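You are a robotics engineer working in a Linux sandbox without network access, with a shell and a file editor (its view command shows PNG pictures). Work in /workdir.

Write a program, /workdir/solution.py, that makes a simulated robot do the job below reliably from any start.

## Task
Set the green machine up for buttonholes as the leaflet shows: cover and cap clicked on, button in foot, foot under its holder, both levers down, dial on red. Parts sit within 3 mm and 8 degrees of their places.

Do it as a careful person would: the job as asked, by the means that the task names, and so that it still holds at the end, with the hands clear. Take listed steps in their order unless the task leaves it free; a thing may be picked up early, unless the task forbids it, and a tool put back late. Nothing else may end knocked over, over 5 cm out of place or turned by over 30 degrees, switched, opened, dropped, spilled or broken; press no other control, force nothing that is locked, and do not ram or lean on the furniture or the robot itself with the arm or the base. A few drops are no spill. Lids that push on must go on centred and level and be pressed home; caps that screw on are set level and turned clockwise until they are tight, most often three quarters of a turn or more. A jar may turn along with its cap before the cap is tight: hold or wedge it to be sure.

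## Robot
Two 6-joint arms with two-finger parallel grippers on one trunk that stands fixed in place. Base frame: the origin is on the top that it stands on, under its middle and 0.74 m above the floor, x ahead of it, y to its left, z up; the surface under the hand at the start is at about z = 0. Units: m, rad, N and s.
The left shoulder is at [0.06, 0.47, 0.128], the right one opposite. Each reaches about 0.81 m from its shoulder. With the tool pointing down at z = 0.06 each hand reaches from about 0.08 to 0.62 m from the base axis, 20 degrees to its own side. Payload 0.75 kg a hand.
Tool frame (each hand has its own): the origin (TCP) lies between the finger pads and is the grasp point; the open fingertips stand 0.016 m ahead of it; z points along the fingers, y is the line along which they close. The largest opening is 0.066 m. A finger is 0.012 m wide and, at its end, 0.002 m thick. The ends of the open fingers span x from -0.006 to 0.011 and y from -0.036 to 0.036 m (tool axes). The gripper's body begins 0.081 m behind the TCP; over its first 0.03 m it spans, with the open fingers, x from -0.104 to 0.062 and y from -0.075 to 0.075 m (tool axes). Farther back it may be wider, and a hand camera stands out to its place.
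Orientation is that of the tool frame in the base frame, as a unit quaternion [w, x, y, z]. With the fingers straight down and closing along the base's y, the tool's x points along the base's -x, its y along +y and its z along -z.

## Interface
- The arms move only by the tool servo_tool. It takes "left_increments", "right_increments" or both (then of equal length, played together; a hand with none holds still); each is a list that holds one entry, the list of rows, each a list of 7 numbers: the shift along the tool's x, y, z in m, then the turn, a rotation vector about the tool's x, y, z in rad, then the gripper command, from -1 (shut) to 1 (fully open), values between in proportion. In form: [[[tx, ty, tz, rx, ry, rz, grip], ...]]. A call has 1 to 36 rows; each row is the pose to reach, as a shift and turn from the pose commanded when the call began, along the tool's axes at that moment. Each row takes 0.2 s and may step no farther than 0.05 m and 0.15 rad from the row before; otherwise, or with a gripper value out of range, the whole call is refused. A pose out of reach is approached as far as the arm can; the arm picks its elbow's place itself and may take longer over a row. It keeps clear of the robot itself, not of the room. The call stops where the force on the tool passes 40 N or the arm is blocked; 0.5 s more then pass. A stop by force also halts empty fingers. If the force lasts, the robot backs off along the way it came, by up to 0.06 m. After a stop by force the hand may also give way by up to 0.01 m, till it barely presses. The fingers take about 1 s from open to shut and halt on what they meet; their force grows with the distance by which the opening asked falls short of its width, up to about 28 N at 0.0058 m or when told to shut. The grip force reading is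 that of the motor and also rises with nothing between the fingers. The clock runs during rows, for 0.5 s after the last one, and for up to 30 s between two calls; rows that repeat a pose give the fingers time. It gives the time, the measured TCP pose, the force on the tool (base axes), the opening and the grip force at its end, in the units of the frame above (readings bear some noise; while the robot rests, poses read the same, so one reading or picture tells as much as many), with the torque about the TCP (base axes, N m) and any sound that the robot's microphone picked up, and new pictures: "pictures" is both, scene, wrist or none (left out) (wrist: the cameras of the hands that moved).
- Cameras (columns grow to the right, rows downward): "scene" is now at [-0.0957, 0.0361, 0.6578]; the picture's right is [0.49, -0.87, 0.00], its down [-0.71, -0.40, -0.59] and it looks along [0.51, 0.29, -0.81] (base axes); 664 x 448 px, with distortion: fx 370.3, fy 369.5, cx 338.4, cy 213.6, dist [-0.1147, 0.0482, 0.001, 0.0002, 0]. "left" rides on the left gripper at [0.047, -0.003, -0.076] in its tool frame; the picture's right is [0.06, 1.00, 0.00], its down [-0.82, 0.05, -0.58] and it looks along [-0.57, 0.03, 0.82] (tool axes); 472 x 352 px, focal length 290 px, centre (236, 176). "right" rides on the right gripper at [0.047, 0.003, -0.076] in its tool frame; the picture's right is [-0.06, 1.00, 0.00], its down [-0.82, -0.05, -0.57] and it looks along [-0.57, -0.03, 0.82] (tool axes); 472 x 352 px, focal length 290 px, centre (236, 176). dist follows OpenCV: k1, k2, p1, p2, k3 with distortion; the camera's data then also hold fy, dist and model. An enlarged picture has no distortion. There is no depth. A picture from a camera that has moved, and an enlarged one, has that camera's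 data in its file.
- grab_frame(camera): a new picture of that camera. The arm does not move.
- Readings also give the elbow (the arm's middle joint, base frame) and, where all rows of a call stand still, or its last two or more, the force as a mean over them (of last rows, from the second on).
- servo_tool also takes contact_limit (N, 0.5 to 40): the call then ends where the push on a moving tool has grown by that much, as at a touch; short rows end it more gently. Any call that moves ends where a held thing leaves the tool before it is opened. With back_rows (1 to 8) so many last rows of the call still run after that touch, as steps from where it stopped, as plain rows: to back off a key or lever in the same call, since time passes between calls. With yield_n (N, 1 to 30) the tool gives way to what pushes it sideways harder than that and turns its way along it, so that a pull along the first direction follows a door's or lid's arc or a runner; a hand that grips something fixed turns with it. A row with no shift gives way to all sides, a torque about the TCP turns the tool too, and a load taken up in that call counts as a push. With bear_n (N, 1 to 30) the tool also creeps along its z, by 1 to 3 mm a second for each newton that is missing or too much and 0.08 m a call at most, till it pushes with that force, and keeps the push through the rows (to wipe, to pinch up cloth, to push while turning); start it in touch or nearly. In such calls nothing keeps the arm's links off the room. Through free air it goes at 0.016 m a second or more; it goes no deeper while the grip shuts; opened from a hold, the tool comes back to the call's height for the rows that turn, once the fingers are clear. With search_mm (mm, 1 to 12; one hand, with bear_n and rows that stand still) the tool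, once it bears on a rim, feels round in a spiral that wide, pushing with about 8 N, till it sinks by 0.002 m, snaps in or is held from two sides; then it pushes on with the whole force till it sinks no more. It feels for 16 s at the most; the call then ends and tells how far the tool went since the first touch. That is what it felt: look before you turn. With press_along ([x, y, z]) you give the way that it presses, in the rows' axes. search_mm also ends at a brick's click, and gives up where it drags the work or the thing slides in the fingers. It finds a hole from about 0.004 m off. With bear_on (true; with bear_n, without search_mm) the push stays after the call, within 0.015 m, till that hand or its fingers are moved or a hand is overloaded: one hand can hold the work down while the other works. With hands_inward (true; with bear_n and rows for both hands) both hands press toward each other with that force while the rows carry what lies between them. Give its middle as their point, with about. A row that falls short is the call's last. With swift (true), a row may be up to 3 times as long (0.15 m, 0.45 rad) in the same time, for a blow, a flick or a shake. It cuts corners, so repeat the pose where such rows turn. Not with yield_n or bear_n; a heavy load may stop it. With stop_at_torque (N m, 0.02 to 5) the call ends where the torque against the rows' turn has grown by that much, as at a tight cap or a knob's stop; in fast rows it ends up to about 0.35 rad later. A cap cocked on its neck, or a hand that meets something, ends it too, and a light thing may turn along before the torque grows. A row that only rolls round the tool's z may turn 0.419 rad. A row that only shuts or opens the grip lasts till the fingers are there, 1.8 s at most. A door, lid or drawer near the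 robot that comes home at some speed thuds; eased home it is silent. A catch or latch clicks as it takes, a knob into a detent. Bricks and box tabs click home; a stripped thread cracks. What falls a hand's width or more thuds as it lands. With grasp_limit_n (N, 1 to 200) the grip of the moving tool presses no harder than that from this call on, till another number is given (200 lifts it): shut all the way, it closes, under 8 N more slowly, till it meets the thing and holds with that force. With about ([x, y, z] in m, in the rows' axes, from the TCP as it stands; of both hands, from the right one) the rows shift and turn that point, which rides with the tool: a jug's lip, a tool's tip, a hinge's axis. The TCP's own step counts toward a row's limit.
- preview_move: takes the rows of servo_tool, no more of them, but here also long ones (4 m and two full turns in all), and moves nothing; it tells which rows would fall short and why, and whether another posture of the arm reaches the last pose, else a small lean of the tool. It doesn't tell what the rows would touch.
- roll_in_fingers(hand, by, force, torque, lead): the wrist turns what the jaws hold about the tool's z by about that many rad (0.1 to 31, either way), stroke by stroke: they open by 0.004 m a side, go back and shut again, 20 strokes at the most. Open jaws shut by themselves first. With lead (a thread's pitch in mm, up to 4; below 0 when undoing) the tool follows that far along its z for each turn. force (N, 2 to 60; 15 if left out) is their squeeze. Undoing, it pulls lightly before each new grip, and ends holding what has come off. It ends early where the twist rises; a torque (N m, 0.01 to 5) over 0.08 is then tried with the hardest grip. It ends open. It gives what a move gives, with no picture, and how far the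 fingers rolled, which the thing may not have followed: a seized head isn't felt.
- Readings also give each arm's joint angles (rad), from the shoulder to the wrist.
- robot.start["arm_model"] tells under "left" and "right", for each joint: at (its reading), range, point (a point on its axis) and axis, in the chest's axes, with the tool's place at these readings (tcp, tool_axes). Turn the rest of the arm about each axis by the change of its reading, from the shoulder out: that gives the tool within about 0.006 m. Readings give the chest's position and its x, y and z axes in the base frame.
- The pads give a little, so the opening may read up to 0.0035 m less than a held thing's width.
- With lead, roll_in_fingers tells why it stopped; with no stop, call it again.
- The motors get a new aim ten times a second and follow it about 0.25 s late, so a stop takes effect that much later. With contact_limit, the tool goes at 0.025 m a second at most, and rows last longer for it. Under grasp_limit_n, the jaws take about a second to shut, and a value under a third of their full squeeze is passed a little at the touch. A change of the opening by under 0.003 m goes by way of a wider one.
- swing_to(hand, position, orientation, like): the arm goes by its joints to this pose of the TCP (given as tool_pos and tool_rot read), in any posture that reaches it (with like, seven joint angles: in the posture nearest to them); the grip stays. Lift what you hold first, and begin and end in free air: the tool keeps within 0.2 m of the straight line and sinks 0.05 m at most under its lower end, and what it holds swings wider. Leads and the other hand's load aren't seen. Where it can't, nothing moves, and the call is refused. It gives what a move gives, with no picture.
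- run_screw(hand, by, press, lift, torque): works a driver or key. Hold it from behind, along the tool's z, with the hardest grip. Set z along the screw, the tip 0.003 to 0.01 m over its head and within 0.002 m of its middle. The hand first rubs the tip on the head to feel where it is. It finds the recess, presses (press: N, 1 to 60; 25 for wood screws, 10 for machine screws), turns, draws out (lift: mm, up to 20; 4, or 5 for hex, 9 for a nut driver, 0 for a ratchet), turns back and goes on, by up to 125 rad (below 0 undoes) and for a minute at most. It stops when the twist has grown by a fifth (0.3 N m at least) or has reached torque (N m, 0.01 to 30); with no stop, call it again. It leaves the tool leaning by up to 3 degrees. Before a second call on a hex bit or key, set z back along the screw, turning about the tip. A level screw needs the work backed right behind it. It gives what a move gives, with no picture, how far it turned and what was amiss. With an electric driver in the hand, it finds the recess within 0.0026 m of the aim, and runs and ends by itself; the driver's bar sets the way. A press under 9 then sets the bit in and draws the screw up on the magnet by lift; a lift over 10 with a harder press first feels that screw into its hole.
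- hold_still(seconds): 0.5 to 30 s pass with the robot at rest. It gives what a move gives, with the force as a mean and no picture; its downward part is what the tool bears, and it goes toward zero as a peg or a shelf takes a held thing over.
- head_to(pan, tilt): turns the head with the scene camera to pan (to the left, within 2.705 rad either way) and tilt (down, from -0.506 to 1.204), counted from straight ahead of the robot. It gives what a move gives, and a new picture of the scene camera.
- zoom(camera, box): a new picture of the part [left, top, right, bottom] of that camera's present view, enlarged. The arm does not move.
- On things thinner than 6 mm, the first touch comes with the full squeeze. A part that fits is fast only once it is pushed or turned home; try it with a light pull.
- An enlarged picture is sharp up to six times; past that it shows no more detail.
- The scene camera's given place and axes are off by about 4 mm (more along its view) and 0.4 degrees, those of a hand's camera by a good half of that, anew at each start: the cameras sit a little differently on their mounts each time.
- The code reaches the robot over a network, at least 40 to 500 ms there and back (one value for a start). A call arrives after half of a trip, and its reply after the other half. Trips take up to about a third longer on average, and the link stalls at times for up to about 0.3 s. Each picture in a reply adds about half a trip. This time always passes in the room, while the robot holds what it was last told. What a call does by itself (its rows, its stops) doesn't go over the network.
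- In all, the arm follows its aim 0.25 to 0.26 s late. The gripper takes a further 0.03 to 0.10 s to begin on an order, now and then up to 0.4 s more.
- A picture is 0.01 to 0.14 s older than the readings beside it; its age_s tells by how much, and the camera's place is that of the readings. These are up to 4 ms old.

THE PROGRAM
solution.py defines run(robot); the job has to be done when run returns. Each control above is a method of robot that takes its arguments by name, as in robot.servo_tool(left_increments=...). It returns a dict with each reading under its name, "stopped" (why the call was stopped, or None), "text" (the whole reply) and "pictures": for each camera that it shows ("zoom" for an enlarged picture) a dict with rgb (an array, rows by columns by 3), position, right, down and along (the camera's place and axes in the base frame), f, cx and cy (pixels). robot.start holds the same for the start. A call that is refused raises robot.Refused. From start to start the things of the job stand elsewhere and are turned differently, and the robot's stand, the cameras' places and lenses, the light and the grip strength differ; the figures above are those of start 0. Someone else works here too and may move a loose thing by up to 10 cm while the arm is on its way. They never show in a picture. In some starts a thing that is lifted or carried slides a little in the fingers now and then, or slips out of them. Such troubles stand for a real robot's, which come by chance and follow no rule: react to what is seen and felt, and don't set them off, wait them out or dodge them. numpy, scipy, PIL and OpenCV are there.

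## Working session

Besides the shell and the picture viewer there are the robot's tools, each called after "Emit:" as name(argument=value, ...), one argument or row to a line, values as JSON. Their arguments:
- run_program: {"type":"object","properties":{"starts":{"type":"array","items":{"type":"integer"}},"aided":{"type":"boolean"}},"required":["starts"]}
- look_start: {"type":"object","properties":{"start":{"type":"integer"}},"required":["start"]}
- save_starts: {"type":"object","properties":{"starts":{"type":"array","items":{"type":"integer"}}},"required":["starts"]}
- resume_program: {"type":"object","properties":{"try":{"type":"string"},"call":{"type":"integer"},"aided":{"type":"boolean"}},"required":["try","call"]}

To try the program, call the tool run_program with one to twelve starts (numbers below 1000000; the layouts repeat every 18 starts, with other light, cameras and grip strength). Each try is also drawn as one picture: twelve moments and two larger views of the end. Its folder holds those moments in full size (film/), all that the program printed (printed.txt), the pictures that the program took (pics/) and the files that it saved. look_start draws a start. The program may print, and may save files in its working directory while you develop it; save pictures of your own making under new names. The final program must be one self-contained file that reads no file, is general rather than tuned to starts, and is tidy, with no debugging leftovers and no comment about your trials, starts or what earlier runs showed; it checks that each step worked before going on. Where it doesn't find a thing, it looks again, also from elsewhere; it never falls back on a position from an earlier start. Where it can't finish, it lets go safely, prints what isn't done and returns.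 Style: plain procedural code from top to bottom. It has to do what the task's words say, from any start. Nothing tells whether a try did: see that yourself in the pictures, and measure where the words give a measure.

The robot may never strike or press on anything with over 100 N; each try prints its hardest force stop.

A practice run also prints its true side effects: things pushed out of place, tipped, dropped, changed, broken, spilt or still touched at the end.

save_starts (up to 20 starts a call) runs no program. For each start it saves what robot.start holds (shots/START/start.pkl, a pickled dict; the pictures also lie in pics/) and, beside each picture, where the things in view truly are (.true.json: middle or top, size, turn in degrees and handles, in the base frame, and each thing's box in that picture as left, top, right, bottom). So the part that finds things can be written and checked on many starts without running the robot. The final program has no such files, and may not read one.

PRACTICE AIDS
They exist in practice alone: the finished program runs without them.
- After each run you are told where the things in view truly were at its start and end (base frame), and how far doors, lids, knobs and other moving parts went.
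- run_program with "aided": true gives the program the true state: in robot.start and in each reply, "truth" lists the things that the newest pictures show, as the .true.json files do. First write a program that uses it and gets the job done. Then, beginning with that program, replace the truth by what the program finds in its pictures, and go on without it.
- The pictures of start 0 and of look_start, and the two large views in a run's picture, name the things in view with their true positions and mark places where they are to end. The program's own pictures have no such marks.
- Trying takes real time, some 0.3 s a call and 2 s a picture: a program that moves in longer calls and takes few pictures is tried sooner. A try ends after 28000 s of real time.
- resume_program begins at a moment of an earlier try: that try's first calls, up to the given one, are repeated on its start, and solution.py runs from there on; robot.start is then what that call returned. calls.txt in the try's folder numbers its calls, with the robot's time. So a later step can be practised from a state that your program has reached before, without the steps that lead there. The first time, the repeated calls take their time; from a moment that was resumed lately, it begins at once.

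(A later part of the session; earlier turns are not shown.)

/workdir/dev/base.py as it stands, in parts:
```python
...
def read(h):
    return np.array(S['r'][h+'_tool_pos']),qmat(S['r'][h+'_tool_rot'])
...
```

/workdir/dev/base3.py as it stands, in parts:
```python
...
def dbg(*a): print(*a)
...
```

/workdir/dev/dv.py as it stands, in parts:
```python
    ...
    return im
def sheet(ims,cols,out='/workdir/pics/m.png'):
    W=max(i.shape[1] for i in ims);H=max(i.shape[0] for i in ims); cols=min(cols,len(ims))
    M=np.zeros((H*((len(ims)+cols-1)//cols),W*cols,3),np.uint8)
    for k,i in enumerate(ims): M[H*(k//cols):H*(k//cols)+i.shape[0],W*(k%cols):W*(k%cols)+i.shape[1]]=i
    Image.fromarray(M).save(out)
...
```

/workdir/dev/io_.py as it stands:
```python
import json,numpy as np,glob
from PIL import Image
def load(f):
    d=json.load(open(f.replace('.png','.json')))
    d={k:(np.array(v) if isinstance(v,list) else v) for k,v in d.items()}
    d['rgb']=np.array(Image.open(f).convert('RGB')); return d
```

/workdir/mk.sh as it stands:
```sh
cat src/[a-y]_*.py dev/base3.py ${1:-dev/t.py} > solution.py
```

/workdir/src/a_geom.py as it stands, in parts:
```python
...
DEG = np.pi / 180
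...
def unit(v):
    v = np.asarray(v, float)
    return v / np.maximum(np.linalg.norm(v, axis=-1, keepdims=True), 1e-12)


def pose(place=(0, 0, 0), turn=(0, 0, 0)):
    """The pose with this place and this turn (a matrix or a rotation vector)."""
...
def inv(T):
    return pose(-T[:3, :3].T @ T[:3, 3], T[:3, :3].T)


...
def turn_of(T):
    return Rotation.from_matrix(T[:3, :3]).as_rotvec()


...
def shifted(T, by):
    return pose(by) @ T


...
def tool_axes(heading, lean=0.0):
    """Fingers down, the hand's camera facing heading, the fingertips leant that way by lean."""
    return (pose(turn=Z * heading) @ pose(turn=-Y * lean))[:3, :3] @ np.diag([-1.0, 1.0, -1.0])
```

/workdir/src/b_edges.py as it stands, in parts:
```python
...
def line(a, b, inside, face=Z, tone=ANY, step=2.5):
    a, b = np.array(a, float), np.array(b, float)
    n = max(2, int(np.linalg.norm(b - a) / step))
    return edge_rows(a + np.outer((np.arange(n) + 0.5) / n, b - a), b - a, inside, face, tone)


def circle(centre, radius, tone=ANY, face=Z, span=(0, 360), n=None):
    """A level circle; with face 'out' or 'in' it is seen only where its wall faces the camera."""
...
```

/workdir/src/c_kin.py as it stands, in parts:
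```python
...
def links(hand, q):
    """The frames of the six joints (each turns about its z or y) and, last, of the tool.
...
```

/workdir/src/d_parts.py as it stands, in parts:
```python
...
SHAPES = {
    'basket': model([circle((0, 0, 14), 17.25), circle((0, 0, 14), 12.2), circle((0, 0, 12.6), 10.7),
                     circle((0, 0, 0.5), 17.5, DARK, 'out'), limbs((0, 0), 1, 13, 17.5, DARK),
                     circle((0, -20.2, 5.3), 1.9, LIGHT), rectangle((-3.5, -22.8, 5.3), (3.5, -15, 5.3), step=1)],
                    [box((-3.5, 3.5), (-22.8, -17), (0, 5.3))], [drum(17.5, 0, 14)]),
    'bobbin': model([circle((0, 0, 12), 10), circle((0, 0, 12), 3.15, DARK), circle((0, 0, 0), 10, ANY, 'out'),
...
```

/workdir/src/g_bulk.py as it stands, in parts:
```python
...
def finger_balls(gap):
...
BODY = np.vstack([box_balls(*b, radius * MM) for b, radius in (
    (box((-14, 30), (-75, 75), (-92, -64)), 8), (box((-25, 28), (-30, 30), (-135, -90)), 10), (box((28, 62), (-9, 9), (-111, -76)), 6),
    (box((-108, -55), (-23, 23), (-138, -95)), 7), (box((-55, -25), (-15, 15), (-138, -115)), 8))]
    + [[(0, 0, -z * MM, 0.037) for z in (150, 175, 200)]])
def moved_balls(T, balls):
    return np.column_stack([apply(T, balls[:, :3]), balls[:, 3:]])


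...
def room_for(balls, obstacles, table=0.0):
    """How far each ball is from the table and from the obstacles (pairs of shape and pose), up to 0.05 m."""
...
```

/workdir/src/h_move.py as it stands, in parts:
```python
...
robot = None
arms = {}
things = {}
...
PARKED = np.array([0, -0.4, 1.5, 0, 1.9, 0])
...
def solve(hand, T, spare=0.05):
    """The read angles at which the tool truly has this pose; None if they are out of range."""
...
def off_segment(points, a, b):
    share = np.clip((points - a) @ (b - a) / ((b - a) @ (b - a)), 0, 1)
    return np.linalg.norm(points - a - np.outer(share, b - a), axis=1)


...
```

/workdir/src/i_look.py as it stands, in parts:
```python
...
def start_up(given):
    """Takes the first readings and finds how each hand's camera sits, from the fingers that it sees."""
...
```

```bash
cd /workdir/dev; cat > an9.py <<'E'
from dv import *
import re,collections
np.set_printoptions(suppress=True,precision=2,linewidth=220)
D=pickle.load(open('/workdir/runs/017_start1/prev.pkl','rb'))
print(collections.Counter(re.sub(r'[-\d., ]+',' ',t.split('short by')[0])[:90] for _,t in D))
things.clear(); things['stands']=np.eye(4)
arms['left']={'off':np.zeros(8),'q':PARKED.copy(),'load':None,'gap':.066}
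balls=np.vstack([BODY,finger_balls(0.066)])
def feats(q):
    fr=links('left',q); B=moved_balls(fr[-1],balls)
    r=room_for(B,[(SHAPES['stands'],np.eye(4))],-1); i=r.argmin()
    sh,el,wr=(fr[k][:3,3] for k in (1,2,4))
    up=(off_segment(B[:,:3],sh,el)-B[:,3]); j=up.argmin()
    return r[i]*1000,(balls[i,:3]*1000).round(),(B[i,:3]*1000-[60,470,0]).round(),up[j]*1000,(balls[j,:3]*1000).round()
rows=[]
for qs,t in D:
    m=re.search(r'\(row (\d+): ([^;]*);',t)
    if m:
        k=int(m.group(1))-1
        if 'body' in m.group(2): rows.append((feats(qs[k]),feats(qs[k-1])[0],qs[k]))
        else: print(m.group(2),qs[k])
rows.sort(key=lambda r:-r[0][0])
for r in rows[:45]: print(f'{r[0][0]:.0f} ({r[1]:.0f})',r[0][1],r[0][2],f'up {r[0][3]:.0f}',r[0][4],r[2])
print(len(rows))
ok=sorted((feats(qs[-1])[0]) for qs,t in D if 'every row' in t); print(np.array(ok).round())
E
python an9.py
```

```text
Counter({'every row is in reach': 116, "left hand would fall short: row (row : the arm would meet the robot's body; ": 108, 'left hand would fall short: row (row : joint at its end ( is at the shoulder); ': 36})
joint 6 at its end (1 is at the shoulder) [-0.85 -0.49  2.69  0.34  0.68  2.08]
joint 6 at its end (1 is at the shoulder) [-1.72 -0.49  2.28  0.14  1.31  1.43]
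joint 6 at its end (1 is at the shoulder) [-1.42 -0.32  2.1  -0.16  1.6   1.81]
joint 6 at its end (1 is at the shoulder) [-1.08 -0.27  2.25 -0.    1.17  2.09]
joint 6 at its end (1 is at the shoulder) [-1.49 -0.37  2.17  0.03  1.29  1.73]
joint 6 at its end (1 is at the shoulder) [-1.02 -0.32  2.47 -0.31  1.32  2.27]
joint 6 at its end (1 is at the shoulder) [-1.66  0.09  1.99  0.84  1.1   1.1 ]
joint 6 at its end (1 is at the shoulder) [-1.88 -0.9   2.26  0.19  1.65  1.33]
joint 6 at its end (1 is at the shoulder) [-1.76 -0.65  2.52  0.21  1.22  1.35]
joint 6 at its end (1 is at the shoulder) [-1.6  -0.55  2.59  0.58  1.13  1.34]
joint 6 at its end (1 is at the shoulder) [-1.91 -0.57  2.53  0.72  1.18  1.02]
joint 6 at its end (1 is at the shoulder) [-1.31 -0.07  2.01  0.06  0.95  1.84]
joint 6 at its end (1 is at the shoulder) [-1.19  0.5   1.04 -0.05  1.88  2.  ]
joint 6 at its end (1 is at the shoulder) [-1.7  -0.71  2.54  0.08  1.27  1.51]
joint 6 at its end (1 is at the shoulder) [-1.36 -0.02  1.89  0.1   1.06  1.85]
joint 6 at its end (1 is at the shoulder) [-1.27  0.6   0.87 -0.07  1.94  1.94]
joint 6 at its end (1 is at the shoulder) [-1.51  0.42  1.55  0.33  1.12  1.55]
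joint 6 at its end (1 is at the shoulder) [-1.37 -0.07  1.84  0.18  1.11  1.72]
joint 6 at its end (1 is at the shoulder) [-1.79 -0.69  2.51  0.54  1.22  1.22]
joint 6 at its end (1 is at the shoulder) [-1.36  0.11  1.76 -0.02  1.32  1.86]
joint 6 at its end (1 is at the shoulder) [-1.33  0.63  1.03 -0.28  1.6   1.87]
joint 6 at its end (1 is at the shoulder) [-1.91 -0.59  2.43  0.12  1.29  1.26]
joint 6 at its end (1 is at the shoulder) [ 0.23 -0.76  2.58 -0.04  1.11 -2.95]
joint 6 at its end (1 is at the shoulder) [-1.28 -0.15  2.   -0.13  1.61  1.94]
joint 6 at its end (1 is at the shoulder) [-1.   -0.23  2.26 -0.12  1.29  2.25]
joint 6 at its end (1 is at the shoulder) [-2.1  -0.74  2.59  0.31  1.34  1.04]
joint 6 at its end (1 is at the shoulder) [ 0.44 -0.39  2.4   0.    1.14 -2.73]
joint 6 at its end (1 is at the shoulder) [-1.86 -0.59  2.6  -0.    1.13  1.28]
joint 6 at its end (1 is at the shoulder) [-1.42 -0.61  2.59 -0.1   1.2   1.79]
joint 6 at its end (1 is at the shoulder) [-0.62 -0.76  2.63  0.22  0.98  2.5 ]
joint 6 at its end (1 is at the shoulder) [-0.72 -0.28  2.41 -0.18  1.29  2.53]
joint 6 at its end (1 is at the shoulder) [-1.59  0.16  1.82  0.5   1.11  1.37]
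joint 6 at its end (1 is at the shoulder) [ 0.39 -0.35  2.58  0.02  0.95 -2.8 ]
joint 6 at its end (1 is at the shoulder) [-1.17  0.36  1.4  -0.24  1.64  2.05]
joint 6 at its end (1 is at the shoulder) [-1.34 -0.54  2.22  0.02  1.41  1.83]
joint 6 at its end (1 is at the shoulder) [-1.35  0.22  1.8  -0.06  1.14  1.85]
47 (50) [ -5. -39.  -3.] [88. 80. 93.] up 98 [-103.  -18. -100.] [ 0.66 -0.42  2.51 -0.11  1.31  2.6 ]
46 (50) [ 7. 35. 15.] [92. 70. 78.] up 120 [ 20.  47. -34.] [ 0.76 -0.14  2.38 -0.2   1.5  -0.29]
43 (50) [ 7. 35. 15.] [104.  43.  62.] up 105 [ 27.  48. -46.] [ 0.4  -0.31  2.51 -0.15  1.32 -0.33]
40 (44) [ -1. -35.  15.] [106.  26.  83.] up 80 [-103.  -18. -100.] [ 0.1  -0.35  2.47 -0.09  1.48  2.97]
40 (48) [ 15.  44. -24.] [ 78. -80. 102.] up 97 [ 27.  48. -46.] [-0.78 -0.4   2.54 -0.19  1.26 -0.52]
39 (45) [ -8.  69. -70.] [ 88.  67. 105.] up 90 [ 24.  69. -70.] [ 0.77 -0.14  2.56 -0.54  1.31 -0.52]
38 (44) [ 24.  69. -70.] [ 64.  71. 149.] up 89 [ 24.  69. -70.] [ 1.06 -0.31  2.54 -0.44  1.32 -0.6 ]
37 (45) [ -8.  69. -70.] [ 56. -83. 117.] up 91 [ -8.  69. -86.] [-0.63 -0.5   2.68 -0.17  0.91 -1.85]
37 (43) [  8. -36.  10.] [103. -30.  88.] up 92 [ 27. -48. -46.] [-0.26 -0.49  2.52  0.13  1.36  0.41]
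35 (42) [ 7. 35. 15.] [ 90. -53.  84.] up 111 [ 20.  47. -34.] [-0.37 -0.13  2.39 -0.22  1.56 -0.27]
34 (42) [-10.  44. -24.] [ 50. -96.  95.] up 95 [ -8.  69. -70.] [-1.26 -0.34  2.55  0.24  1.25 -2.38]
34 (40) [ -8.  69. -70.] [-21. -90. 126.] up 84 [ -8.  69. -70.] [-1.67 -0.49  2.64  0.03  1.01 -1.94]
34 (40) [ -89.  -18. -122.] [  1. -91. 161.] up 85 [-103.  -18. -100.] [-1.02 -0.66  2.73  0.25  0.94  2.  ]
33 (40) [-12. -47. -34.] [ 61. -88. 101.] up 92 [ -8. -69. -70.] [-0.9  -0.41  2.58 -0.17  1.16  2.32]
33 (42) [ -1. -35.  15.] [ 89. -86.  41.] up 103 [ -8. -69. -70.] [-0.81 -0.39  2.6  -0.1   1.1   2.4 ]
33 (40) [ 7. 35. 15.] [96. 37. 89.] up 108 [ 7. 35. 15.] [ 0.1  -0.26  2.44 -0.03  1.56 -0.05]
33 (43) [ 20. -47. -34.] [ -13. -105.  102.] up 93 [ 24. -69. -70.] [-1.85 -0.35  2.57  0.31  1.26  0.35]
32 (41) [ -8. -69. -70.] [ 83. -43. 116.] up 85 [ -8. -69. -86.] [-0.6  -0.48  2.67  0.12  0.93  1.62]
31 (40) [ 20. -47. -34.] [ -33. -100.   99.] up 85 [ 24. -69. -70.] [-2.17 -0.36  2.59  0.36  1.22  0.46]
30 (39) [ -1. -35.  15.] [102. -62.  40.] up 115 [ 27. -48. -46.] [-0.7  -0.13  2.48  0.25  1.34  0.14]
30 (35) [  8.  69. -86.] [ 88.   7. 140.] up 81 [  8.  69. -86.] [ 0.45 -0.43  2.67 -0.49  1.09 -0.97]
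29 (37) [ -8.  69. -70.] [82. 61. 99.] up 93 [ 24.  69. -86.] [ 0.8  -0.31  2.65 -0.45  0.98 -0.94]
28 (37) [  7. -35.  15.] [ 86. -80.  39.] up 96 [ 30. -48. -58.] [-0.69 -0.43  2.63  0.1   1.09  0.44]
27 (35) [ 58.   5. -80.] [ 74.  22. 179.] up 86 [ 27.  48. -46.] [ 0.53 -0.69  2.61 -0.02  1.27 -0.36]
26 (33) [  7. -35.  15.] [118. -11.  36.] up 77 [  8. -69. -70.] [ 0.06 -0.49  2.67 -0.16  0.99  1.74]
26 (35) [ -1. -35.  15.] [121.  30.  31.] up 93 [ -8. -69. -70.] [ 0.38 -0.36  2.62 -0.18  1.02  2.17]
26 (34) [  7. -35.  15.] [95. -9. 84.] up 104 [  8. -37.   6.] [-0.07 -0.23  2.44  0.15  1.55  0.1 ]
24 (32) [ 7. 35. 15.] [ 89. -93.  20.] up 95 [ 24.  69. -86.] [-0.92 -0.41  2.68 -0.05  0.92 -0.65]
24 (32) [ 20. -47. -34.] [ 35. -93.  94.] up 77 [ 24. -69. -70.] [-1.2  -0.49  2.64  0.11  1.08  0.75]
24 (29) [ 24. -69. -70.] [ 67.  46. 134.] up 74 [ 24. -69. -70.] [ 0.83 -0.46  2.63 -0.47  1.22  1.99]
23 (27) [ -8.  69. -70.] [-20. -79. 149.] up 76 [ -8.  69. -70.] [-1.44 -0.64  2.64  0.02  1.16 -2.19]
23 (28) [  8.  69. -86.] [ 81.   7. 147.] up 73 [ -8.  69. -70.] [ 0.45 -0.5   2.67 -0.42  1.11 -1.07]
23 (29) [ -1. -35.  15.] [ 20. -98.  37.] up 77 [ 58.  -5. -80.] [-1.16 -0.38  2.64  0.07  1.24  0.11]
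23 (29) [ -8.  69. -70.] [ 76. -26. 149.] up 76 [ -8.  69. -70.] [-0.61 -0.45  2.6   0.38  1.26 -2.18]
23 (29) [ 24. -69. -86.] [-37. -72. 159.] up 76 [ 24. -69. -70.] [-1.49 -0.71  2.69 -0.13  1.06  0.88]
22 (28) [ 24. -69. -70.] [ 69. -41. 155.] up 77 [ 24. -69. -70.] [-0.78 -0.48  2.58  0.32  1.25  0.84]
22 (27) [ 24.  69. -70.] [ 80.  -4. 152.] up 75 [ 24.  69. -70.] [ 0.22 -0.48  2.6  -0.33  1.23 -0.85]
21 (28) [ 7. 35. 15.] [ 59. -69.  88.] up 98 [ 7. 35. 15.] [-1.03 -0.21  2.44 -0.09  1.58 -0.11]
21 (28) [ -8. -69. -70.] [ 48. -83.  93.] up 88 [  8. -69. -86.] [-1.4  -0.24  2.68  0.64  1.07  0.74]
20 (28) [  7. -35.  15.] [114.   2.  31.] up 100 [ -8. -69. -70.] [ 0.31 -0.23  2.58 -0.33  1.2   2.62]
20 (24) [ 24.  69. -70.] [  6. -78. 152.] up 73 [ 24.  69. -70.] [-1.03 -0.44  2.62 -0.45  1.28 -0.8 ]
20 (23) [ -8.  69. -86.] [ -6. -77. 151.] up 73 [ -8.  69. -86.] [-1.07 -0.71  2.73 -0.31  1.02 -1.72]
19 (28) [ 24.  69. -70.] [ 52. -75.  98.] up 81 [ 24.  69. -86.] [-1.42 -0.44  2.74  0.58  0.9  -1.85]
19 (25) [ -8.  69. -70.] [ 91. -21.  95.] up 83 [ -8.  69. -86.] [ 0.4  -0.39  2.77 -0.69  0.93 -1.03]
19 (27) [  7. -35.  15.] [ -51. -105.   28.] up 91 [ 58.  -5. -80.] [-1.87 -0.45  2.68  0.06  1.02  0.4 ]
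108
[-31. -25. -18. -17. -16. -14. -13. -11.  -8.  -6.  -6.  -5.  -5.  -5.  -4.  -1.  -1.  -1.   5.   5.   6.   6.   6.   8.   8.   8.   9.  14.  15.  16.  17.  17.  20.  21.  23.  24.  26.  27.  29.  29.  30.  30.  30.
  31.  31.  32.  32.  32.  32.  33.  33.  35.  36.  36.  37.  38.  38.  39.  39.  40.  40.  41.  41.  41.  44.  45.  46.  47.  47.  47.  48.  49.  49.  49.  50.  50.  50.  50.  50.  50.  50.  50.  50.  50.  50.  50.
  50.  50.  50.  50.  50.  50.  50.  50.  50.  50.  50.  50.  50.  50.  50.  50.  50.  50.  50.  50.  50.  50.  50.  50.  50.  50.  50.  50.  50.  50.]
```

```bash
cd /workdir/dev; cat > an9.py <<'E'
from dv import *
import re
from scipy.optimize import minimize, differential_evolution
np.set_printoptions(suppress=True,precision=1,linewidth=220)
D=pickle.load(open('/workdir/runs/017_start1/prev.pkl','rb'))
bad=[];good=[]
for qs,t in D:
    m=re.search(r'\(row (\d+): ([^;]*);',t)
    if m and 'body' in m.group(2): k=int(m.group(1))-1; bad.append(qs[k]); good.append(qs[k-1])
    elif not m: good.append(qs[-1])
def geo(Q): return np.array([links('left',q)[-1] for q in Q])
B,G=geo(bad),geo(good)
def dist(T,p):
    a,b,z0,z1=p
    s=np.linspace(a,b,25)
    P=T[:,None,:3,3]+s[None,:,None]*T[:,None,:3,2]-[.06,.47,0]
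    return np.sqrt(P[...,0]**2+P[...,1]**2+(P[...,2]-np.clip(P[...,2],z0,z1))**2).min(1)
def cost(x):
    return np.maximum(dist(B,x[:4])-x[4],0).sum()+np.maximum(x[4]-dist(G,x[:4]),0).sum()
r=differential_evolution(cost,[(-.25,-.05),(-.1,.05),(-.1,.1),(0,.25),(.05,.2)],seed=0,maxiter=150,tol=1e-6)
print(r.x*1000,r.fun*1000)
print(np.sort(dist(B,r.x[:4]))*1000); print(np.sort(dist(G,r.x[:4]))[:120]*1000)
E
python an9.py
```

```text
[-170.1  -46.8   95.3    0.   191. ] 5800.96393799904
[156.  167.4 168.3 168.6 168.9 172.2 173.6 174.3 175.7 175.9 176.1 176.7 177.1 177.4 177.5 177.8 178.3 179.1 179.3 179.3 180.9 181.1 181.2 181.5 181.8 182.2 182.3 183.1 183.3 183.5 183.6 184.8 185.4 185.6 186.  186.2
 186.4 186.6 186.9 186.9 187.3 187.7 188.  188.1 188.2 188.2 188.4 188.5 188.5 188.8 189.  189.2 189.3 189.6 189.7 189.7 190.  190.  190.2 190.4 190.4 190.8 190.8 190.9 190.9 191.  191.  192.3 192.8 193.3 193.9 194.4
 195.1 195.1 195.3 196.  196.7 196.7 196.7 198.4 199.2 201.2 201.7 201.9 203.6 204.6 205.4 209.4 234.2 396.  421.9 423.4 432.  434.4 442.8 449.9 457.7 472.  474.3 479.3 482.9 492.8 498.8 502.9 521.6 523.9 530.7 532.3]
[165.  168.  170.4 176.5 176.7 177.3 178.8 180.9 181.7 183.5 184.  184.1 184.2 184.3 185.  185.2 185.7 185.7 185.7 186.1 186.2 186.3 186.5 186.8 187.  187.3 187.4 187.6 187.8 188.5 188.6 189.1 189.1 189.5 189.6 189.7
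 189.9 190.  190.  190.5 190.7 190.7 191.  191.5 192.  192.1 192.5 192.6 193.1 193.4 193.5 193.9 194.1 194.2 195.4 195.4 195.4 195.4 195.5 195.6 195.8 195.8 195.9 196.  196.3 196.4 196.4 196.6 196.7 196.8 197.1 197.2
 197.3 197.4 197.5 197.8 197.8 197.9 198.1 198.2 198.4 198.5 199.1 199.2 199.3 199.4 199.6 199.7 199.7 199.7 199.9 200.  200.2 200.3 200.9 201.  201.2 201.5 201.6 201.9 202.4 202.6 202.9 203.  203.2 203.5 203.6 203.8
 204.  204.2 204.4 204.9 205.1 205.7 205.7 206.5 206.5 206.7 207.  207.6]
```

```bash
cd /workdir/dev; cat > an9.py <<'E'
from dv import *
import re
np.set_printoptions(suppress=True,precision=0,linewidth=220)
D=pickle.load(open('/workdir/runs/017_start1/prev.pkl','rb'))
bad=[];good=[];end=[]
for qs,t in D:
    m=re.search(r'\(row (\d+): ([^;]*);',t)
    if m and 'body' in m.group(2): k=int(m.group(1))-1; bad.append(qs[k]); good.append(qs[k-1])
    elif not m: end.append(qs[-1])
def geo(Q): return np.array([links('left',q)[-1] for q in Q])
B,G,E_=geo(bad),geo(good),geo(end)
near=B[:,1,3]>0.25
from scipy.optimize import differential_evolution
def fitit(B,G,base,lo,hi):
    def d(T,x):
        out=[]
        for p,r in (((0,0,x[0]),x[1]),((0,x[2],x[3]),x[4]),((0,-x[2],x[3]),x[4]),((0,0.03,x[5]),x[6]),((0,-0.03,x[5]),x[6]),((x[7],0,-.11),x[8]),((.047,0,-.08),x[12])):
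            P=T[:,:3,:3]@np.array(p)+T[:,:3,3]-base-[x[11],0,0]
            out.append(np.sqrt(P[:,0]**2+P[:,1]**2+(P[:,2]-np.clip(P[:,2],x[9],x[10]))**2)-r)
        return np.min(out,0),np.argmin(out,0)
    cost=lambda x: np.maximum(d(B,x)[0]+.001,0).sum()+np.maximum(.001-d(G,x)[0],0).sum()
    r=differential_evolution(cost,[(-.2,0),(0,.2),(0,.08),(-.1,-.04),(0,.2),(-.04,.02),(0,.2),(-.11,-.05),(0,.2),lo,hi,(-.05,.05),(0,.2)],seed=0,maxiter=400,tol=1e-6)
    print(r.x*1000,r.fun*1000,np.bincount(d(B,r.x)[1])); print(np.sort(d(B,r.x)[0])[::-1][:20]*1000,np.sort(d(G,r.x)[0])[:20]*1000)
fitit(B[near],np.vstack([G[near],E_[E_[:,1,3]>.25]]),np.array([.06,.47,0]),(-.05,.1),(.05,.25))
things.clear()
balls=np.vstack([BODY,finger_balls(0.066)])
for name,TT in (('bad',B[~near]),('good',E_[E_[:,1,3]<.25])):
    print(name)
    rows=[]
    for T in TT:
        b=moved_balls(T,balls); r=np.hypot(b[:,0],b[:,1])-b[:,3]; i=r.argmin(); rows.append((r[i]*1000,T[:3,3]*1000,balls[i,:3]*1000,b[i,:3]*1000))
    for r in sorted(rows,key=lambda r:r[0])[:17]: print(round(r[0]),*r[1:])
E
python an9.py
```

```text
[   0.  125.   29.  -55.  145.  -28.  120. -107.  116.   24.   50.    3.   42.] 513.767499428359 [15 39 32  0  0  3]
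[25. 23. 21. 16. 15. 14. 14. 12. 10.  8.  7.  5.  5.  4.  4.  4.  4.  4.  3.  3.] [-17. -16. -14. -14. -13. -13. -11. -11. -11. -11. -10. -10. -10.  -9.  -9.  -8.  -6.  -6.  -6.  -3.]
bad
-6 [51. -6. 94.] [   0.    0. -150.] [ 14. -27. 238.]
-5 [67. -8. 64.] [ 30.  48. -58.] [  2.   1. 112.]
-3 [ 55.  46. 112.] [ -8. -52. -86.] [  4.  -3. 184.]
-3 [ 86. 128. 122.] [-103.   -6. -133.] [  1.  -4. 182.]
-2 [129.  64.  88.] [-103.    6. -122.] [ -1.   5. 159.]
-2 [77. 72. 99.] [ -74.   -6. -100.] [  4.  -3. 167.]
-2 [150.  81.  84.] [-103.    6. -133.] [  5.   3. 119.]
0 [120. -21. 136.] [   0.    0. -200.] [ 36.  -9. 317.]
3 [122.  80. 110.] [-103.   18. -111.] [  0.  10. 171.]
6 [84. 24. 68.] [   0.    0. -150.] [ 34. -27. 200.]
9 [106.  21.  41.] [ -8. -69. -86.] [ 17.  -3. 103.]
10 [119. -37.  91.] [ -74.  -18. -133.] [ -1. -17. 185.]
13 [87. 65. 56.] [ -8. -69. -86.] [  9.  19. 121.]
15 [ 54. -26.  88.] [ 27. -48. -46.] [  6. -22. 141.]
15 [97. 54. 79.] [ -8. -69. -86.] [  7.  22. 137.]
16 [81. 43. 44.] [ 24.  52. -86.] [ 14.  20. 120.]
17 [77. -4. 68.] [ -8. -69. -86.] [  9.  24. 151.]
good
-3 [74. 15. 92.] [  8. -69. -86.] [  4.   3. 176.]
3 [ 97.  14. 118.] [ 24. -69. -86.] [ 11.  -3. 190.]
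10 [87. 27. 81.] [ 24. -69. -70.] [ 18.   4. 151.]
11 [ 84. -23.  60.] [ 24. -69. -70.] [ 16. -11. 134.]
14 [144.  20.  96.] [   0.    0. -200.] [ 45. -23. 264.]
17 [ 54.  62. 100.] [  58.    5. -107.] [ 16.  16. 206.]
22 [ 46. 111.  81.] [-103.  -18. -100.] [  9.  28. 193.]
22 [ 34. -41. 107.] [ 58.  -5. -80.] [ 18. -22. 202.]
23 [30. 82. 37.] [-103.   18. -100.] [ 15.  25. 169.]
23 [51. 75. 40.] [ -60.  -18. -133.] [ 30.  -2. 163.]
27 [ 98. -44.  97.] [  8.  69. -86.] [ 34.  -6. 180.]
33 [ 63. -49.  85.] [-12.  47. -34.] [ 17. -38. 121.]
34 [ 38. 115.  36.] [ -8. -69. -86.] [ 16.  38. 114.]
34 [103. -43.  39.] [  8.  69. -70.] [ 39. -16. 109.]
36 [104. -46. 115.] [ 24.  69. -70.] [ 42. -12. 187.]
42 [ 52. 115. 100.] [ -8. -69. -86.] [ 10.  49. 179.]
43 [118. -12.  59.] [ -8. -69. -70.] [ 51.   9. 128.]
```

```bash
cd /workdir/dev; cat > an9.py <<'E'
from dv import *
import re
np.set_printoptions(suppress=True,precision=0,linewidth=220)
D=pickle.load(open('/workdir/runs/017_start1/prev.pkl','rb'))
bad=[];good=[];end=[]
for qs,t in D:
    m=re.search(r'\(row (\d+): ([^;]*);',t)
    if m and 'body' in m.group(2): k=int(m.group(1))-1; bad.append(qs[k]); good.append(qs[k-1])
    elif not m: end.append(qs[-1])
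f=lambda Q:[q for q in Q if links('left',q)[-1][1,3]>.25]
bad,good=f(bad),f(good)+f(end)
balls=np.vstack([BODY,finger_balls(0.066)])
def pts(Q): return np.array([moved_balls(shifted(links('left',q)[-1],[-.06,-.47,0]),balls) for q in Q])
B,G=pts(bad),pts(good)
import matplotlib; matplotlib.use('Agg'); import matplotlib.pyplot as plt
fig,ax=plt.subplots(1,3,figsize=(16,6))
g=G.reshape(-1,4); r=np.hypot(g[:,0],g[:,1])-g[:,3]
ax[0].plot(r*1000,g[:,2]*1000,'g.',ms=1); ax[0].set_xlim(0,200); ax[0].set_ylim(0,260)
for b in B:
    r=np.hypot(b[:,0],b[:,1])-b[:,3]+np.maximum(b[:,2]-.1,0)*.5; i=r.argmin()
    ax[0].plot((np.hypot(b[i,0],b[i,1])-b[i,3])*1000,b[i,2]*1000,'r.'); ax[1].plot(b[i,0]*1000,b[i,1]*1000,'r.'); ax[2].plot(balls[i,1]*1000,balls[i,2]*1000,'r.')
k=g[:,2]<.12; ax[1].plot(g[k,0]*1000,g[k,1]*1000,'g.',ms=1); ax[1].set_xlim(-150,200); ax[1].set_ylim(-200,150)
plt.savefig('/workdir/pics/m.png',dpi=70)
E
python an9.py; python - <<'E'
import json,glob,numpy as np
for s in range(18):
    T=json.load(open(f'/workdir/shots/{s}/pics/000_scene.true.json'))['things']
    d=sorted((round(1000*np.hypot(t['centre'][0]-.06,t['centre'][1]-.47)),t['name'].split()[-1]) for t in T if 'centre' in t)
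    print(s,d[:2],end='; ')
E
```

```text
0 [(210, 'foot'), (286, 'cap')]; 1 [(172, 'basket'), (201, 'spindle')]; 2 [(182, 'bobbin'), (203, 'cam')]; 3 [(185, 'bobbin'), (192, 'basket')]; 4 [(152, 'spindle'), (243, 'cap')]; 5 [(162, 'basket'), (163, 'cap')]; 6 [(174, 'cap'), (188, 'reel')]; 7 [(194, 'cover'), (250, 'basket')]; 8 [(166, 'cap'), (191, 'cam')]; 9 [(167, 'cover'), (193, 'basket')]; 10 [(144, 'cam'), (234, 'bobbin')]; 11 [(162, 'basket'), (179, 'reel')]; 12 [(161, 'cam'), (207, 'foot')]; 13 [(149, 'cam'), (192, 'basket')]; 14 [(124, 'cap'), (192, 'reel')]; 15 [(126, 'reel'), (190, 'basket')]; 16 [(128, 'foot'), (234, 'spindle')]; 17 [(127, 'basket'), (229, 'cam')]; Traceback (most recent call last):
  File "/workdir/dev/an9.py", line 15, in <module>
    import matplotlib; matplotlib.use('Agg'); import matplotlib.pyplot as plt
    ^^^^^^^^^^^^^^^^^
ModuleNotFoundError: No module named 'matplotlib'
```

```bash
cd /workdir/dev; python - <<'E'
s=open('an9.py').read()
s=s[:s.index('import matplotlib')]+'''
im=np.full((520,1500,3),255,np.uint8)
def P(k,x,y,c,r=0): cv2.circle(im,(int(x*2000+(0,800,1300)[k]),int((510,260,100)[k]-y*2000*(1 if k<2 else -1)*(1 if k<2 else -1))),r,c,-1)
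g=G.reshape(-1,4); r=np.hypot(g[:,0],g[:,1])-g[:,3]
for a,b in zip(r,g[:,2]):
    if a<.2: P(0,a,b,(0,160,0))
for x in g[(g[:,2]<.12)&(r<.16)]: P(1,x[0],x[1],(0,160,0))
for b in balls: P(2,b[1],b[2],(0,160,0),1)
for b in B:
    r=np.hypot(b[:,0],b[:,1])-b[:,3]+np.maximum(b[:,2]-.1,0)*.5; i=r.argmin()
    P(0,np.hypot(b[i,0],b[i,1])-b[i,3],b[i,2],(0,0,255),3); P(1,b[i,0],b[i,1],(0,0,255),3); P(2,balls[i,1],balls[i,2],(0,0,255),3)
for x in range(0,201,50): cv2.line(im,(x*2,0),(x*2,519),(200,200,200))
for z in range(0,251,50): cv2.line(im,(0,510-z*2),(400,510-z*2),(200,200,200))
cv2.circle(im,(800,260),200,(200,200,200))
cv2.imwrite('/workdir/pics/m.png',im)
'''
open('an9.py','w').write(s)
E
python an9.py
```

```text
(no output)
```

View /workdir/pics/m.png

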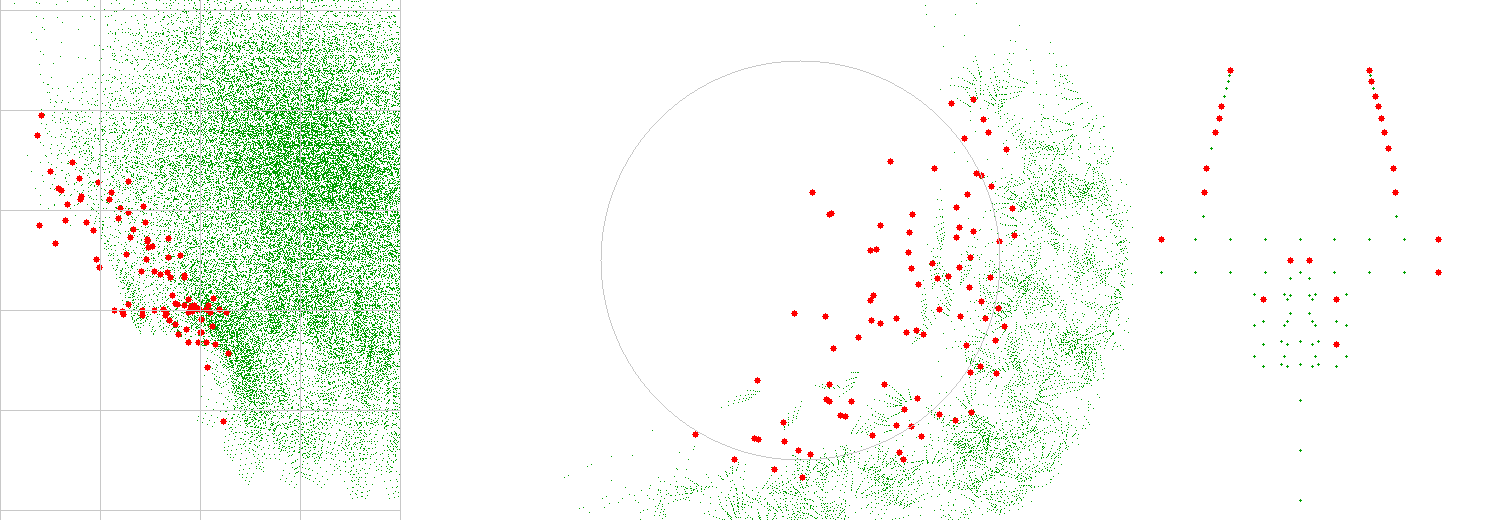

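```bash
cd /workdir/dev; python - <<'E'
s=open('an9.py').read()
s=s[:s.index('im=np.full')]+'''
from scipy.optimize import differential_evolution
for gap in (0.066,0.04):
  balls=np.vstack([BODY,finger_balls(gap)]); B,G=pts(bad),pts(good)
  need=np.clip(0.14*(0.01-balls[:,2]),0,0.01)
  def d(P,x):
    return (np.sqrt((P[...,0]-x[3])**2+P[...,1]**2+np.maximum(P[...,2]-x[0],0)**2)-P[...,3]-x[1]-need*x[2]).min(1)
  for k in (1,None):
    cost=lambda x: (d(B,x)-d(B,x).max()).__abs__().mean()
    r=differential_evolution(cost,[(-.05,.12),(.1,.1001),(1,1.001) if k else (-3,3),(0,1e-5) if k else (-.03,.03)],seed=0,maxiter=30)
    x=r.x.copy(); x[1]+=d(B,x).max(); print(gap,x*1000,r.fun*1000,np.percentile(d(B,x),[0,10,50,90,100])*1000,np.percentile(d(G,x),[0,10,50])*1000)
'''
open('an10.py','w').write(s)
E
python an10.py
```

```text
0.066 [  57.  118. 1000.    0.] 24.86714000280588 [-51. -41. -23. -10.   0.] [-42. -31. -12.]
0.066 [   57.   116. -1022.     5.] 16.095463182518806 [-52. -33. -14.  -4.   0.] [-44. -21.  -1.]
0.04 [  55.  125. 1000.    0.] 26.67303786056431 [-56. -42. -26. -11.  -0.] [-45. -33. -14.]
0.04 [   49.   128. -1456.     6.] 17.965223957670272 [-50. -37. -16.  -4.   0.] [-42. -26.  -4.]
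```

```bash
cd /workdir; cat > dev/t_prev.py <<'E'
def run(given):
  try:
    start_up(given)
    rng = np.random.default_rng(int(abs(arms['left']['q'][0]) * 1000))
    hand = 'left'; q0 = arms[hand]['q']; out = []
    start = inv(links(hand, q0)[-1])
    while len(out) < 450:
        a = rng.uniform(-1.6, 0.4); z = rng.choice([rng.uniform(0.01, 0.06), rng.uniform(0.01, 0.16)]); grip = rng.choice([-0.2, 0.5])
        R = tool_axes(a + rng.uniform(-2.4, 2.4) + np.pi * 0, rng.uniform(-45, 30) * DEG) if rng.random() < 0.5 else tool_axes(rng.uniform(-np.pi, np.pi), rng.uniform(-45, 30) * DEG)
        Ts = [pose((0.06 + r * np.cos(a), 0.47 + r * np.sin(a), z), R) for r in np.linspace(0.24, 0.085, 32)]
        qs = [solve(hand, T, 0.02) for T in Ts]
        if qs[0] is None: continue
        n = next((i for i, q in enumerate(qs) if q is None or (i and np.abs(q - qs[i - 1]).max() > 0.4)), 32)
        qs = [q0 + (qs[0] - q0) * s for s in (0.25, 0.5, 0.75)] + qs[:n]
        rows = []; before = np.zeros(3)
        for q in qs:
            step = start @ links(hand, q)[-1]; v = turn_of(step); w = v - 2 * np.pi * unit(v)
            before = v if np.linalg.norm(v - before) < np.linalg.norm(w - before) else w
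            rows.append([*step[:3, 3].tolist(), *before.tolist(), float(grip)])
        try: text = robot.preview_move(left_increments=[rows])['text']
        except robot.Refused as e: text = 'REFUSED ' + str(e)
        out.append((np.array(qs), text, grip))
    pickle.dump(out, open('prev.pkl', 'wb'))
  except Exception: dbg(traceback.format_exc())
E
sh mk.sh dev/t_prev.py
```

```text
(no output)
```

Emit:
run_program(
  starts=[2,3],
  aided=true,
)

```text
start 2: the program ran to its end; ended at 69 s after 450 calls; force stops 0; side effects: none; picture: runs/018_start2/film.png
truly, at the start (base frame, m): black bobbin basket middle [0.12, 0.209, 0.007], turned 71.0 degrees; plastic bobbin middle [0.24, 0.442, 0.006], turned -12.0 degrees; yellow buttonhole cam middle [0.232, 0.363, 0.008], turned 46.0 degrees; long spool spindle middle [0.383, 0.414, 0.045], turned 86.0 degrees; red felt washer middle [0.376, 0.283, 0.016], turned -93.0 degrees; silk reel middle [0.307, 0.212, 0.027], turned -157.0 degrees; grey sliding foot middle [0.243, 0.082, 0.005], turned -166.0 degrees; coat button middle [0.374, 0.222, 0.017], turned -93.0 degrees; smoked well cover middle [0.232, 0.231, 0.006], turned -158.0 degrees; reel cap middle [0.311, 0.266, 0.008], turned 102.0 degrees; green pattern dial middle [0.285, -0.162, 0.156], turned to -60.0 degrees (shut -60.0, open 60.0); red trip lever middle [0.383, 0.057, 0.132], slid to 0.0 (shut 0.0, open 0.036); small parts rest middle [0.376, 0.283, 0.01], turned -93.0 degrees; spare machine foot holder middle [0.353, 0.032, 0.114], slid to 0.0 (shut 0.0, open 0.009); buttonhole leaflet middle [0.571, 0.312, 0.133], turned -90.0 degrees; cream lifter lever middle [0.326, -0.038, 0.153], turned to 0.0 degrees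 (shut 0.0, open 55.0)
truly, at the end (base frame, m): black bobbin basket middle [0.12, 0.209, 0.007], turned 71.0 degrees; plastic bobbin middle [0.24, 0.442, 0.006], turned -12.0 degrees; yellow buttonhole cam middle [0.232, 0.363, 0.008], turned 46.0 degrees; long spool spindle middle [0.383, 0.414, 0.045], turned 86.0 degrees; red felt washer middle [0.376, 0.283, 0.016], turned -93.0 degrees; silk reel middle [0.307, 0.212, 0.027], turned -157.0 degrees; grey sliding foot middle [0.243, 0.082, 0.005], turned -166.0 degrees; coat button middle [0.374, 0.222, 0.017], turned -93.0 degrees; smoked well cover middle [0.232, 0.231, 0.006], turned -158.0 degrees; reel cap middle [0.311, 0.266, 0.008], turned 102.0 degrees; green pattern dial middle [0.285, -0.162, 0.156], turned to -60.0 degrees (shut -60.0, open 60.0); red trip lever middle [0.383, 0.057, 0.132], slid to 0.0 (shut 0.0, open 0.036); small parts rest middle [0.376, 0.283, 0.01], turned -93.0 degrees; spare machine foot holder middle [0.353, 0.032, 0.114], slid to 0.0 (shut 0.0, open 0.009); buttonhole leaflet middle [0.571, 0.312, 0.133], turned -90.0 degrees; cream lifter lever middle [0.326, -0.038, 0.153], turned to 0.0 degrees (shut 0.0, open 55.0)
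truly, parts that move: green pattern dial turns from -60 (shut) to 60 (open) degrees: -60 at the start, -60 to -60 on the way, -60 at the end; red trip lever slides from 0 (shut) to 36 (open) mm: 0 at the start, 0 to 0 on the way, 0 at the end; spare machine foot holder slides from 0 (shut) to 9 (open) mm: 0 at the start, 0 to 0 on the way, 0 at the end; cream lifter lever turns from 0 (shut) to 55 (open) degrees: 0 at the start, 0 to 0 on the way, 0 at the end

start 3: the program ran to its end; ended at 95 s after 450 calls; force stops 0; side effects: none; picture: runs/018_start3/film.png
truly, at the start (base frame, m): black bobbin basket middle [0.241, 0.406, 0.007], turned -58.0 degrees; plastic bobbin middle [0.148, 0.307, 0.006], turned 166.0 degrees; yellow buttonhole cam middle [0.257, 0.253, 0.008], turned -4.0 degrees; long spool spindle middle [0.156, 0.217, 0.047], turned 9.0 degrees; red felt washer middle [0.375, 0.34, 0.016], turned -87.0 degrees; silk reel middle [0.238, 0.325, 0.027], turned 42.0 degrees; grey sliding foot middle [0.213, 0.093, 0.005], turned 109.0 degrees; coat button middle [0.378, 0.278, 0.017], turned -87.0 degrees; smoked well cover middle [0.142, 0.197, 0.006], turned -123.0 degrees; reel cap middle [0.24, 0.166, 0.008], turned 98.0 degrees; green pattern dial middle [0.285, -0.162, 0.156], turned to -60.0 degrees (shut -60.0, open 60.0); red trip lever middle [0.383, 0.057, 0.132], slid to 0.0 (shut 0.0, open 0.036); small parts rest middle [0.375, 0.34, 0.01], turned -87.0 degrees; buttonhole leaflet middle [0.533, 0.247, 0.133], turned -86.0 degrees; spare machine foot holder middle [0.353, 0.032, 0.114], slid to 0.0 (shut 0.0, open 0.009); cream lifter lever middle [0.326, -0.038, 0.153], turned to 0.0 degrees (shut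 0.0, open 55.0)
truly, at the end (base frame, m): black bobbin basket middle [0.241, 0.406, 0.007], turned -58.0 degrees; plastic bobbin middle [0.148, 0.307, 0.006], turned 166.0 degrees; yellow buttonhole cam middle [0.257, 0.253, 0.008], turned -4.0 degrees; long spool spindle middle [0.156, 0.217, 0.047], turned 9.0 degrees; red felt washer middle [0.375, 0.34, 0.016], turned -87.0 degrees; silk reel middle [0.238, 0.325, 0.027], turned 42.0 degrees; grey sliding foot middle [0.213, 0.093, 0.005], turned 109.0 degrees; coat button middle [0.378, 0.278, 0.017], turned -87.0 degrees; smoked well cover middle [0.142, 0.197, 0.006], turned -123.0 degrees; reel cap middle [0.24, 0.166, 0.008], turned 98.0 degrees; green pattern dial middle [0.285, -0.162, 0.156], turned to -60.0 degrees (shut -60.0, open 60.0); red trip lever middle [0.383, 0.057, 0.132], slid to 0.0 (shut 0.0, open 0.036); small parts rest middle [0.375, 0.34, 0.01], turned -87.0 degrees; buttonhole leaflet middle [0.533, 0.247, 0.133], turned -86.0 degrees; spare machine foot holder middle [0.353, 0.032, 0.114], slid to 0.0 (shut 0.0, open 0.009); cream lifter lever middle [0.326, -0.038, 0.153], turned to 0.0 degrees (shut 0.0, open 55.0)
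truly, parts that move: green pattern dial turns from -60 (shut) to 60 (open) degrees: -60 at the start, -60 to -60 on the way, -60 at the end; red trip lever slides from 0 (shut) to 36 (open) mm: 0 at the start, 0 to 0 on the way, 0 at the end; spare machine foot holder slides from 0 (shut) to 9 (open) mm: 0 at the start, 0 to 0 on the way, 0 at the end; cream lifter lever turns from 0 (shut) to 55 (open) degrees: 0 at the start, 0 to 0 on the way, 0 at the end
```

```bash
cd /workdir/dev; cat > an11.py <<'E'
from dv import *
import re,collections
from scipy.optimize import least_squares
np.set_printoptions(suppress=True,precision=0,linewidth=220)
D=sum((pickle.load(open(f'/workdir/runs/018_start{s}/prev.pkl','rb')) for s in (2,3)),[])
Q=[];G=[];c=collections.Counter()
for qs,t,g in D:
    m=re.search(r'\(row (\d+): ([^;]*);',t)
    k=int(m.group(1))-1 if m else -1
    c[(m.group(2) if m else t[:20],k>3)]+=1
    if m and 'body' in m.group(2) and k>3: Q.append((qs[k]+qs[k-1])/2); G.append(g)
print(c)
Q=np.array(Q);G=np.array(G)
F=np.array([links('left',q) for q in Q]); T=F[:,-1].copy(); T[:,:3,3]-=[.06,.47,0]
pickle.dump((Q,G,F,T),open('selfc.pkl','wb'))
def seg(A,B,C,D_):
    s=np.linspace(0,1,15)[None,:,None]; P=A[:,None]*(1-s)+B[:,None]*s
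    u=(D_-C); t=np.clip(((P-C[:,None])*u[:,None]).sum(-1)/((u*u).sum(-1)[:,None]+1e-12),0,1)
    return np.linalg.norm(P-C[:,None]-t[...,None]*u[:,None],axis=-1).min(1)
def tp(p): return np.einsum('nij,nj->ni',T[:,:3,:3],np.broadcast_to(p,(len(T),3)))+T[:,:3,3]
n=len(T)
def model(x,k):
    C=np.tile([x[0],0,x[1]],(n,1)); D_=np.tile([x[0],0,x[2]],(n,1)); out=[]
    for j in range(k):
        p=x[3+7*j:10+7*j]
        for sgn in (1,-1): out.append(seg(tp(p[:3]*[1,sgn,1]),tp(p[3:6]*[1,sgn,1]),C,D_)-p[6])
    return np.array(out)
rng=np.random.default_rng(0)
for k in (1,2,3):
    best=None
    for it in range(12):
        x0=np.r_[0,0.02,0.07]
        for j in range(k): x0=np.r_[x0,rng.normal(0,.03,2),rng.uniform(-.12,0),rng.normal(0,.03,2),rng.uniform(-.15,0),.12]
        r=least_squares(lambda x:np.r_[model(x,k).min(0),0.01*(x-x0)],x0,loss='soft_l1',f_scale=.002,max_nfev=60)
        if best is None or r.cost<best.cost: best=r
    e=model(best.x,k).min(0); print(k,best.x[:3]*1000,best.x[3:].reshape(-1,7)*1000,np.percentile(e,[0,2,10,50,90,98,100])*1000,np.bincount(model(best.x,k).argmin(0)//2),[e[G==g].mean()*1000 for g in (-.2,.5)],flush=True)
E
timeout 550 python an11.py
```

```text
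Counter({("the arm would meet the robot's body", True): 786, ('every row is in reac', False): 100, ("the arm would meet the robot's body", False): 14})
1 [ 5. 20. 42.] [[   1.  -56. -106.   -1.   29.  -42.  143.]] [-18. -13.  -8.   0.   9.  21.  48.] [786] [np.float64(-0.34753455811182093), np.float64(1.4745080847801377)]
2 [ 5. 20. 41.] [[ -65.   -7. -106.   64.    0. -148.  126.]
 [   1.   32.  -35.    0.   63. -110.  138.]] [-16. -13.  -8.  -0.   8.  16.  27.] [ 46 740] [np.float64(-0.8516256420487816), np.float64(0.9353077345936508)]
3 [ 5. 20. 40.] [[   1.   32.  -20.    3.  -77. -109.  129.]
 [  32.  -29. -103.  -68.    9. -110.  126.]
 [   0.   35.  -48.  -24.   28. -104.  141.]] [-17. -13.  -7.  -0.   7.  15.  24.] [297  51 438] [np.float64(-0.8172081743270396), np.float64(1.0133293886511088)]
```

```bash
cd /workdir/dev; cat > an12.py <<'E'
from dv import *
from scipy.optimize import least_squares
np.set_printoptions(suppress=True,precision=0,linewidth=220)
Q,G,F,T=pickle.load(open('selfc.pkl','rb')); n=len(T)
def tp(p): return np.einsum('nij,nj->ni',T[:,:3,:3],np.broadcast_to(p,(len(T),3)))+T[:,:3,3]
def model(x,k,m):
    H=x[:5*k].reshape(k,5); B=x[5*k:].reshape(m,4); out=[]
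    for h in H:
        for s in (1,-1):
            P=tp(np.column_stack([np.full(n,h[0]),s*(h[1]+h[4]*(G-.15)),np.full(n,h[2])]))
            out+= [np.linalg.norm(P-b[:3],axis=1)-h[3]-b[3] for b in B]
    return np.array(out)
rng=np.random.default_rng(0)
for k,m in ((3,1),(3,2),(4,3),(5,4)):
    best=None
    for it in range(8):
        x0=np.concatenate([[rng.normal(0,.03),abs(rng.normal(0,.03)),rng.uniform(-.12,0),.04,0] for _ in range(k)]+[[*rng.normal(0,.02,2),rng.uniform(0,.1),.09] for _ in range(m)])
        r=least_squares(lambda x:np.r_[model(x,k,m).min(0),0.01*(x-x0)],x0,loss='soft_l1',f_scale=.002,max_nfev=80)
        if best is None or r.cost<best.cost: best=r
    M=model(best.x,k,m); e=M.min(0); a=M.argmin(0)
    print(k,m,np.percentile(e,[0,2,10,50,90,98,100])*1000); print(best.x[:5*k].reshape(k,5)*1000,np.bincount(a//(2*m))); print(best.x[5*k:].reshape(m,4)*1000,np.bincount(a%m),flush=True)
E
timeout 550 python an12.py
```

```text
3 1 [-16. -12.  -8.   0.   7.  16.  28.]
[[ -66.    5. -103.   30.  -14.]
 [   0.   33.  -35.   42.    1.]
 [   2.   43.  -99.   56.    1.]] [ 34 567 185]
[[ 2.  2. 38. 98.]] [786]
3 2 [-21. -12.  -7.   0.   6.  14.  33.]
[[  0.  37. -43.  48.   1.]
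 [ -4.  33. -90.  65.   1.]
 [ 33.  33.  25.  -7.   4.]] [474 226  86]
[[-19.  19.  42. 108.]
 [ 31. -22.  51.  58.]] [375 411]
4 3 [-16. -13.  -7.   0.   7.  16.  37.]
[[  -7.   35.  -82.   58.   -0.]
 [  22.   55.  -48.   23.    3.]
 [  77.  -12. -144.   17.  -33.]
 [   1.   36.  -20.   36.   -1.]] [262 170  20 334]
[[ 11.   0.  43.  71.]
 [-20.  21.  32. 115.]
 [ 33. -23.  57.  57.]] [  0 360 426]
5 4 [-20. -11.  -6.   0.   5.  13.  27.]
[[ -90.   27. -109.   14.   -3.]
 [   5.   43.  -73.   45.    2.]
 [   4.   20.  -99.   37.    0.]
 [ -24.  -59.  -39.   13.   -1.]
 [   2.   36.  -15.   30.   -1.]] [ 47 311   0 126 302]
[[ 35. -26.  56.  58.]
 [ -4.  10.  39.  90.]
 [ 42.  29.  61.  54.]
 [-26.   2.  48.  98.]] [426   0 160 200]
```

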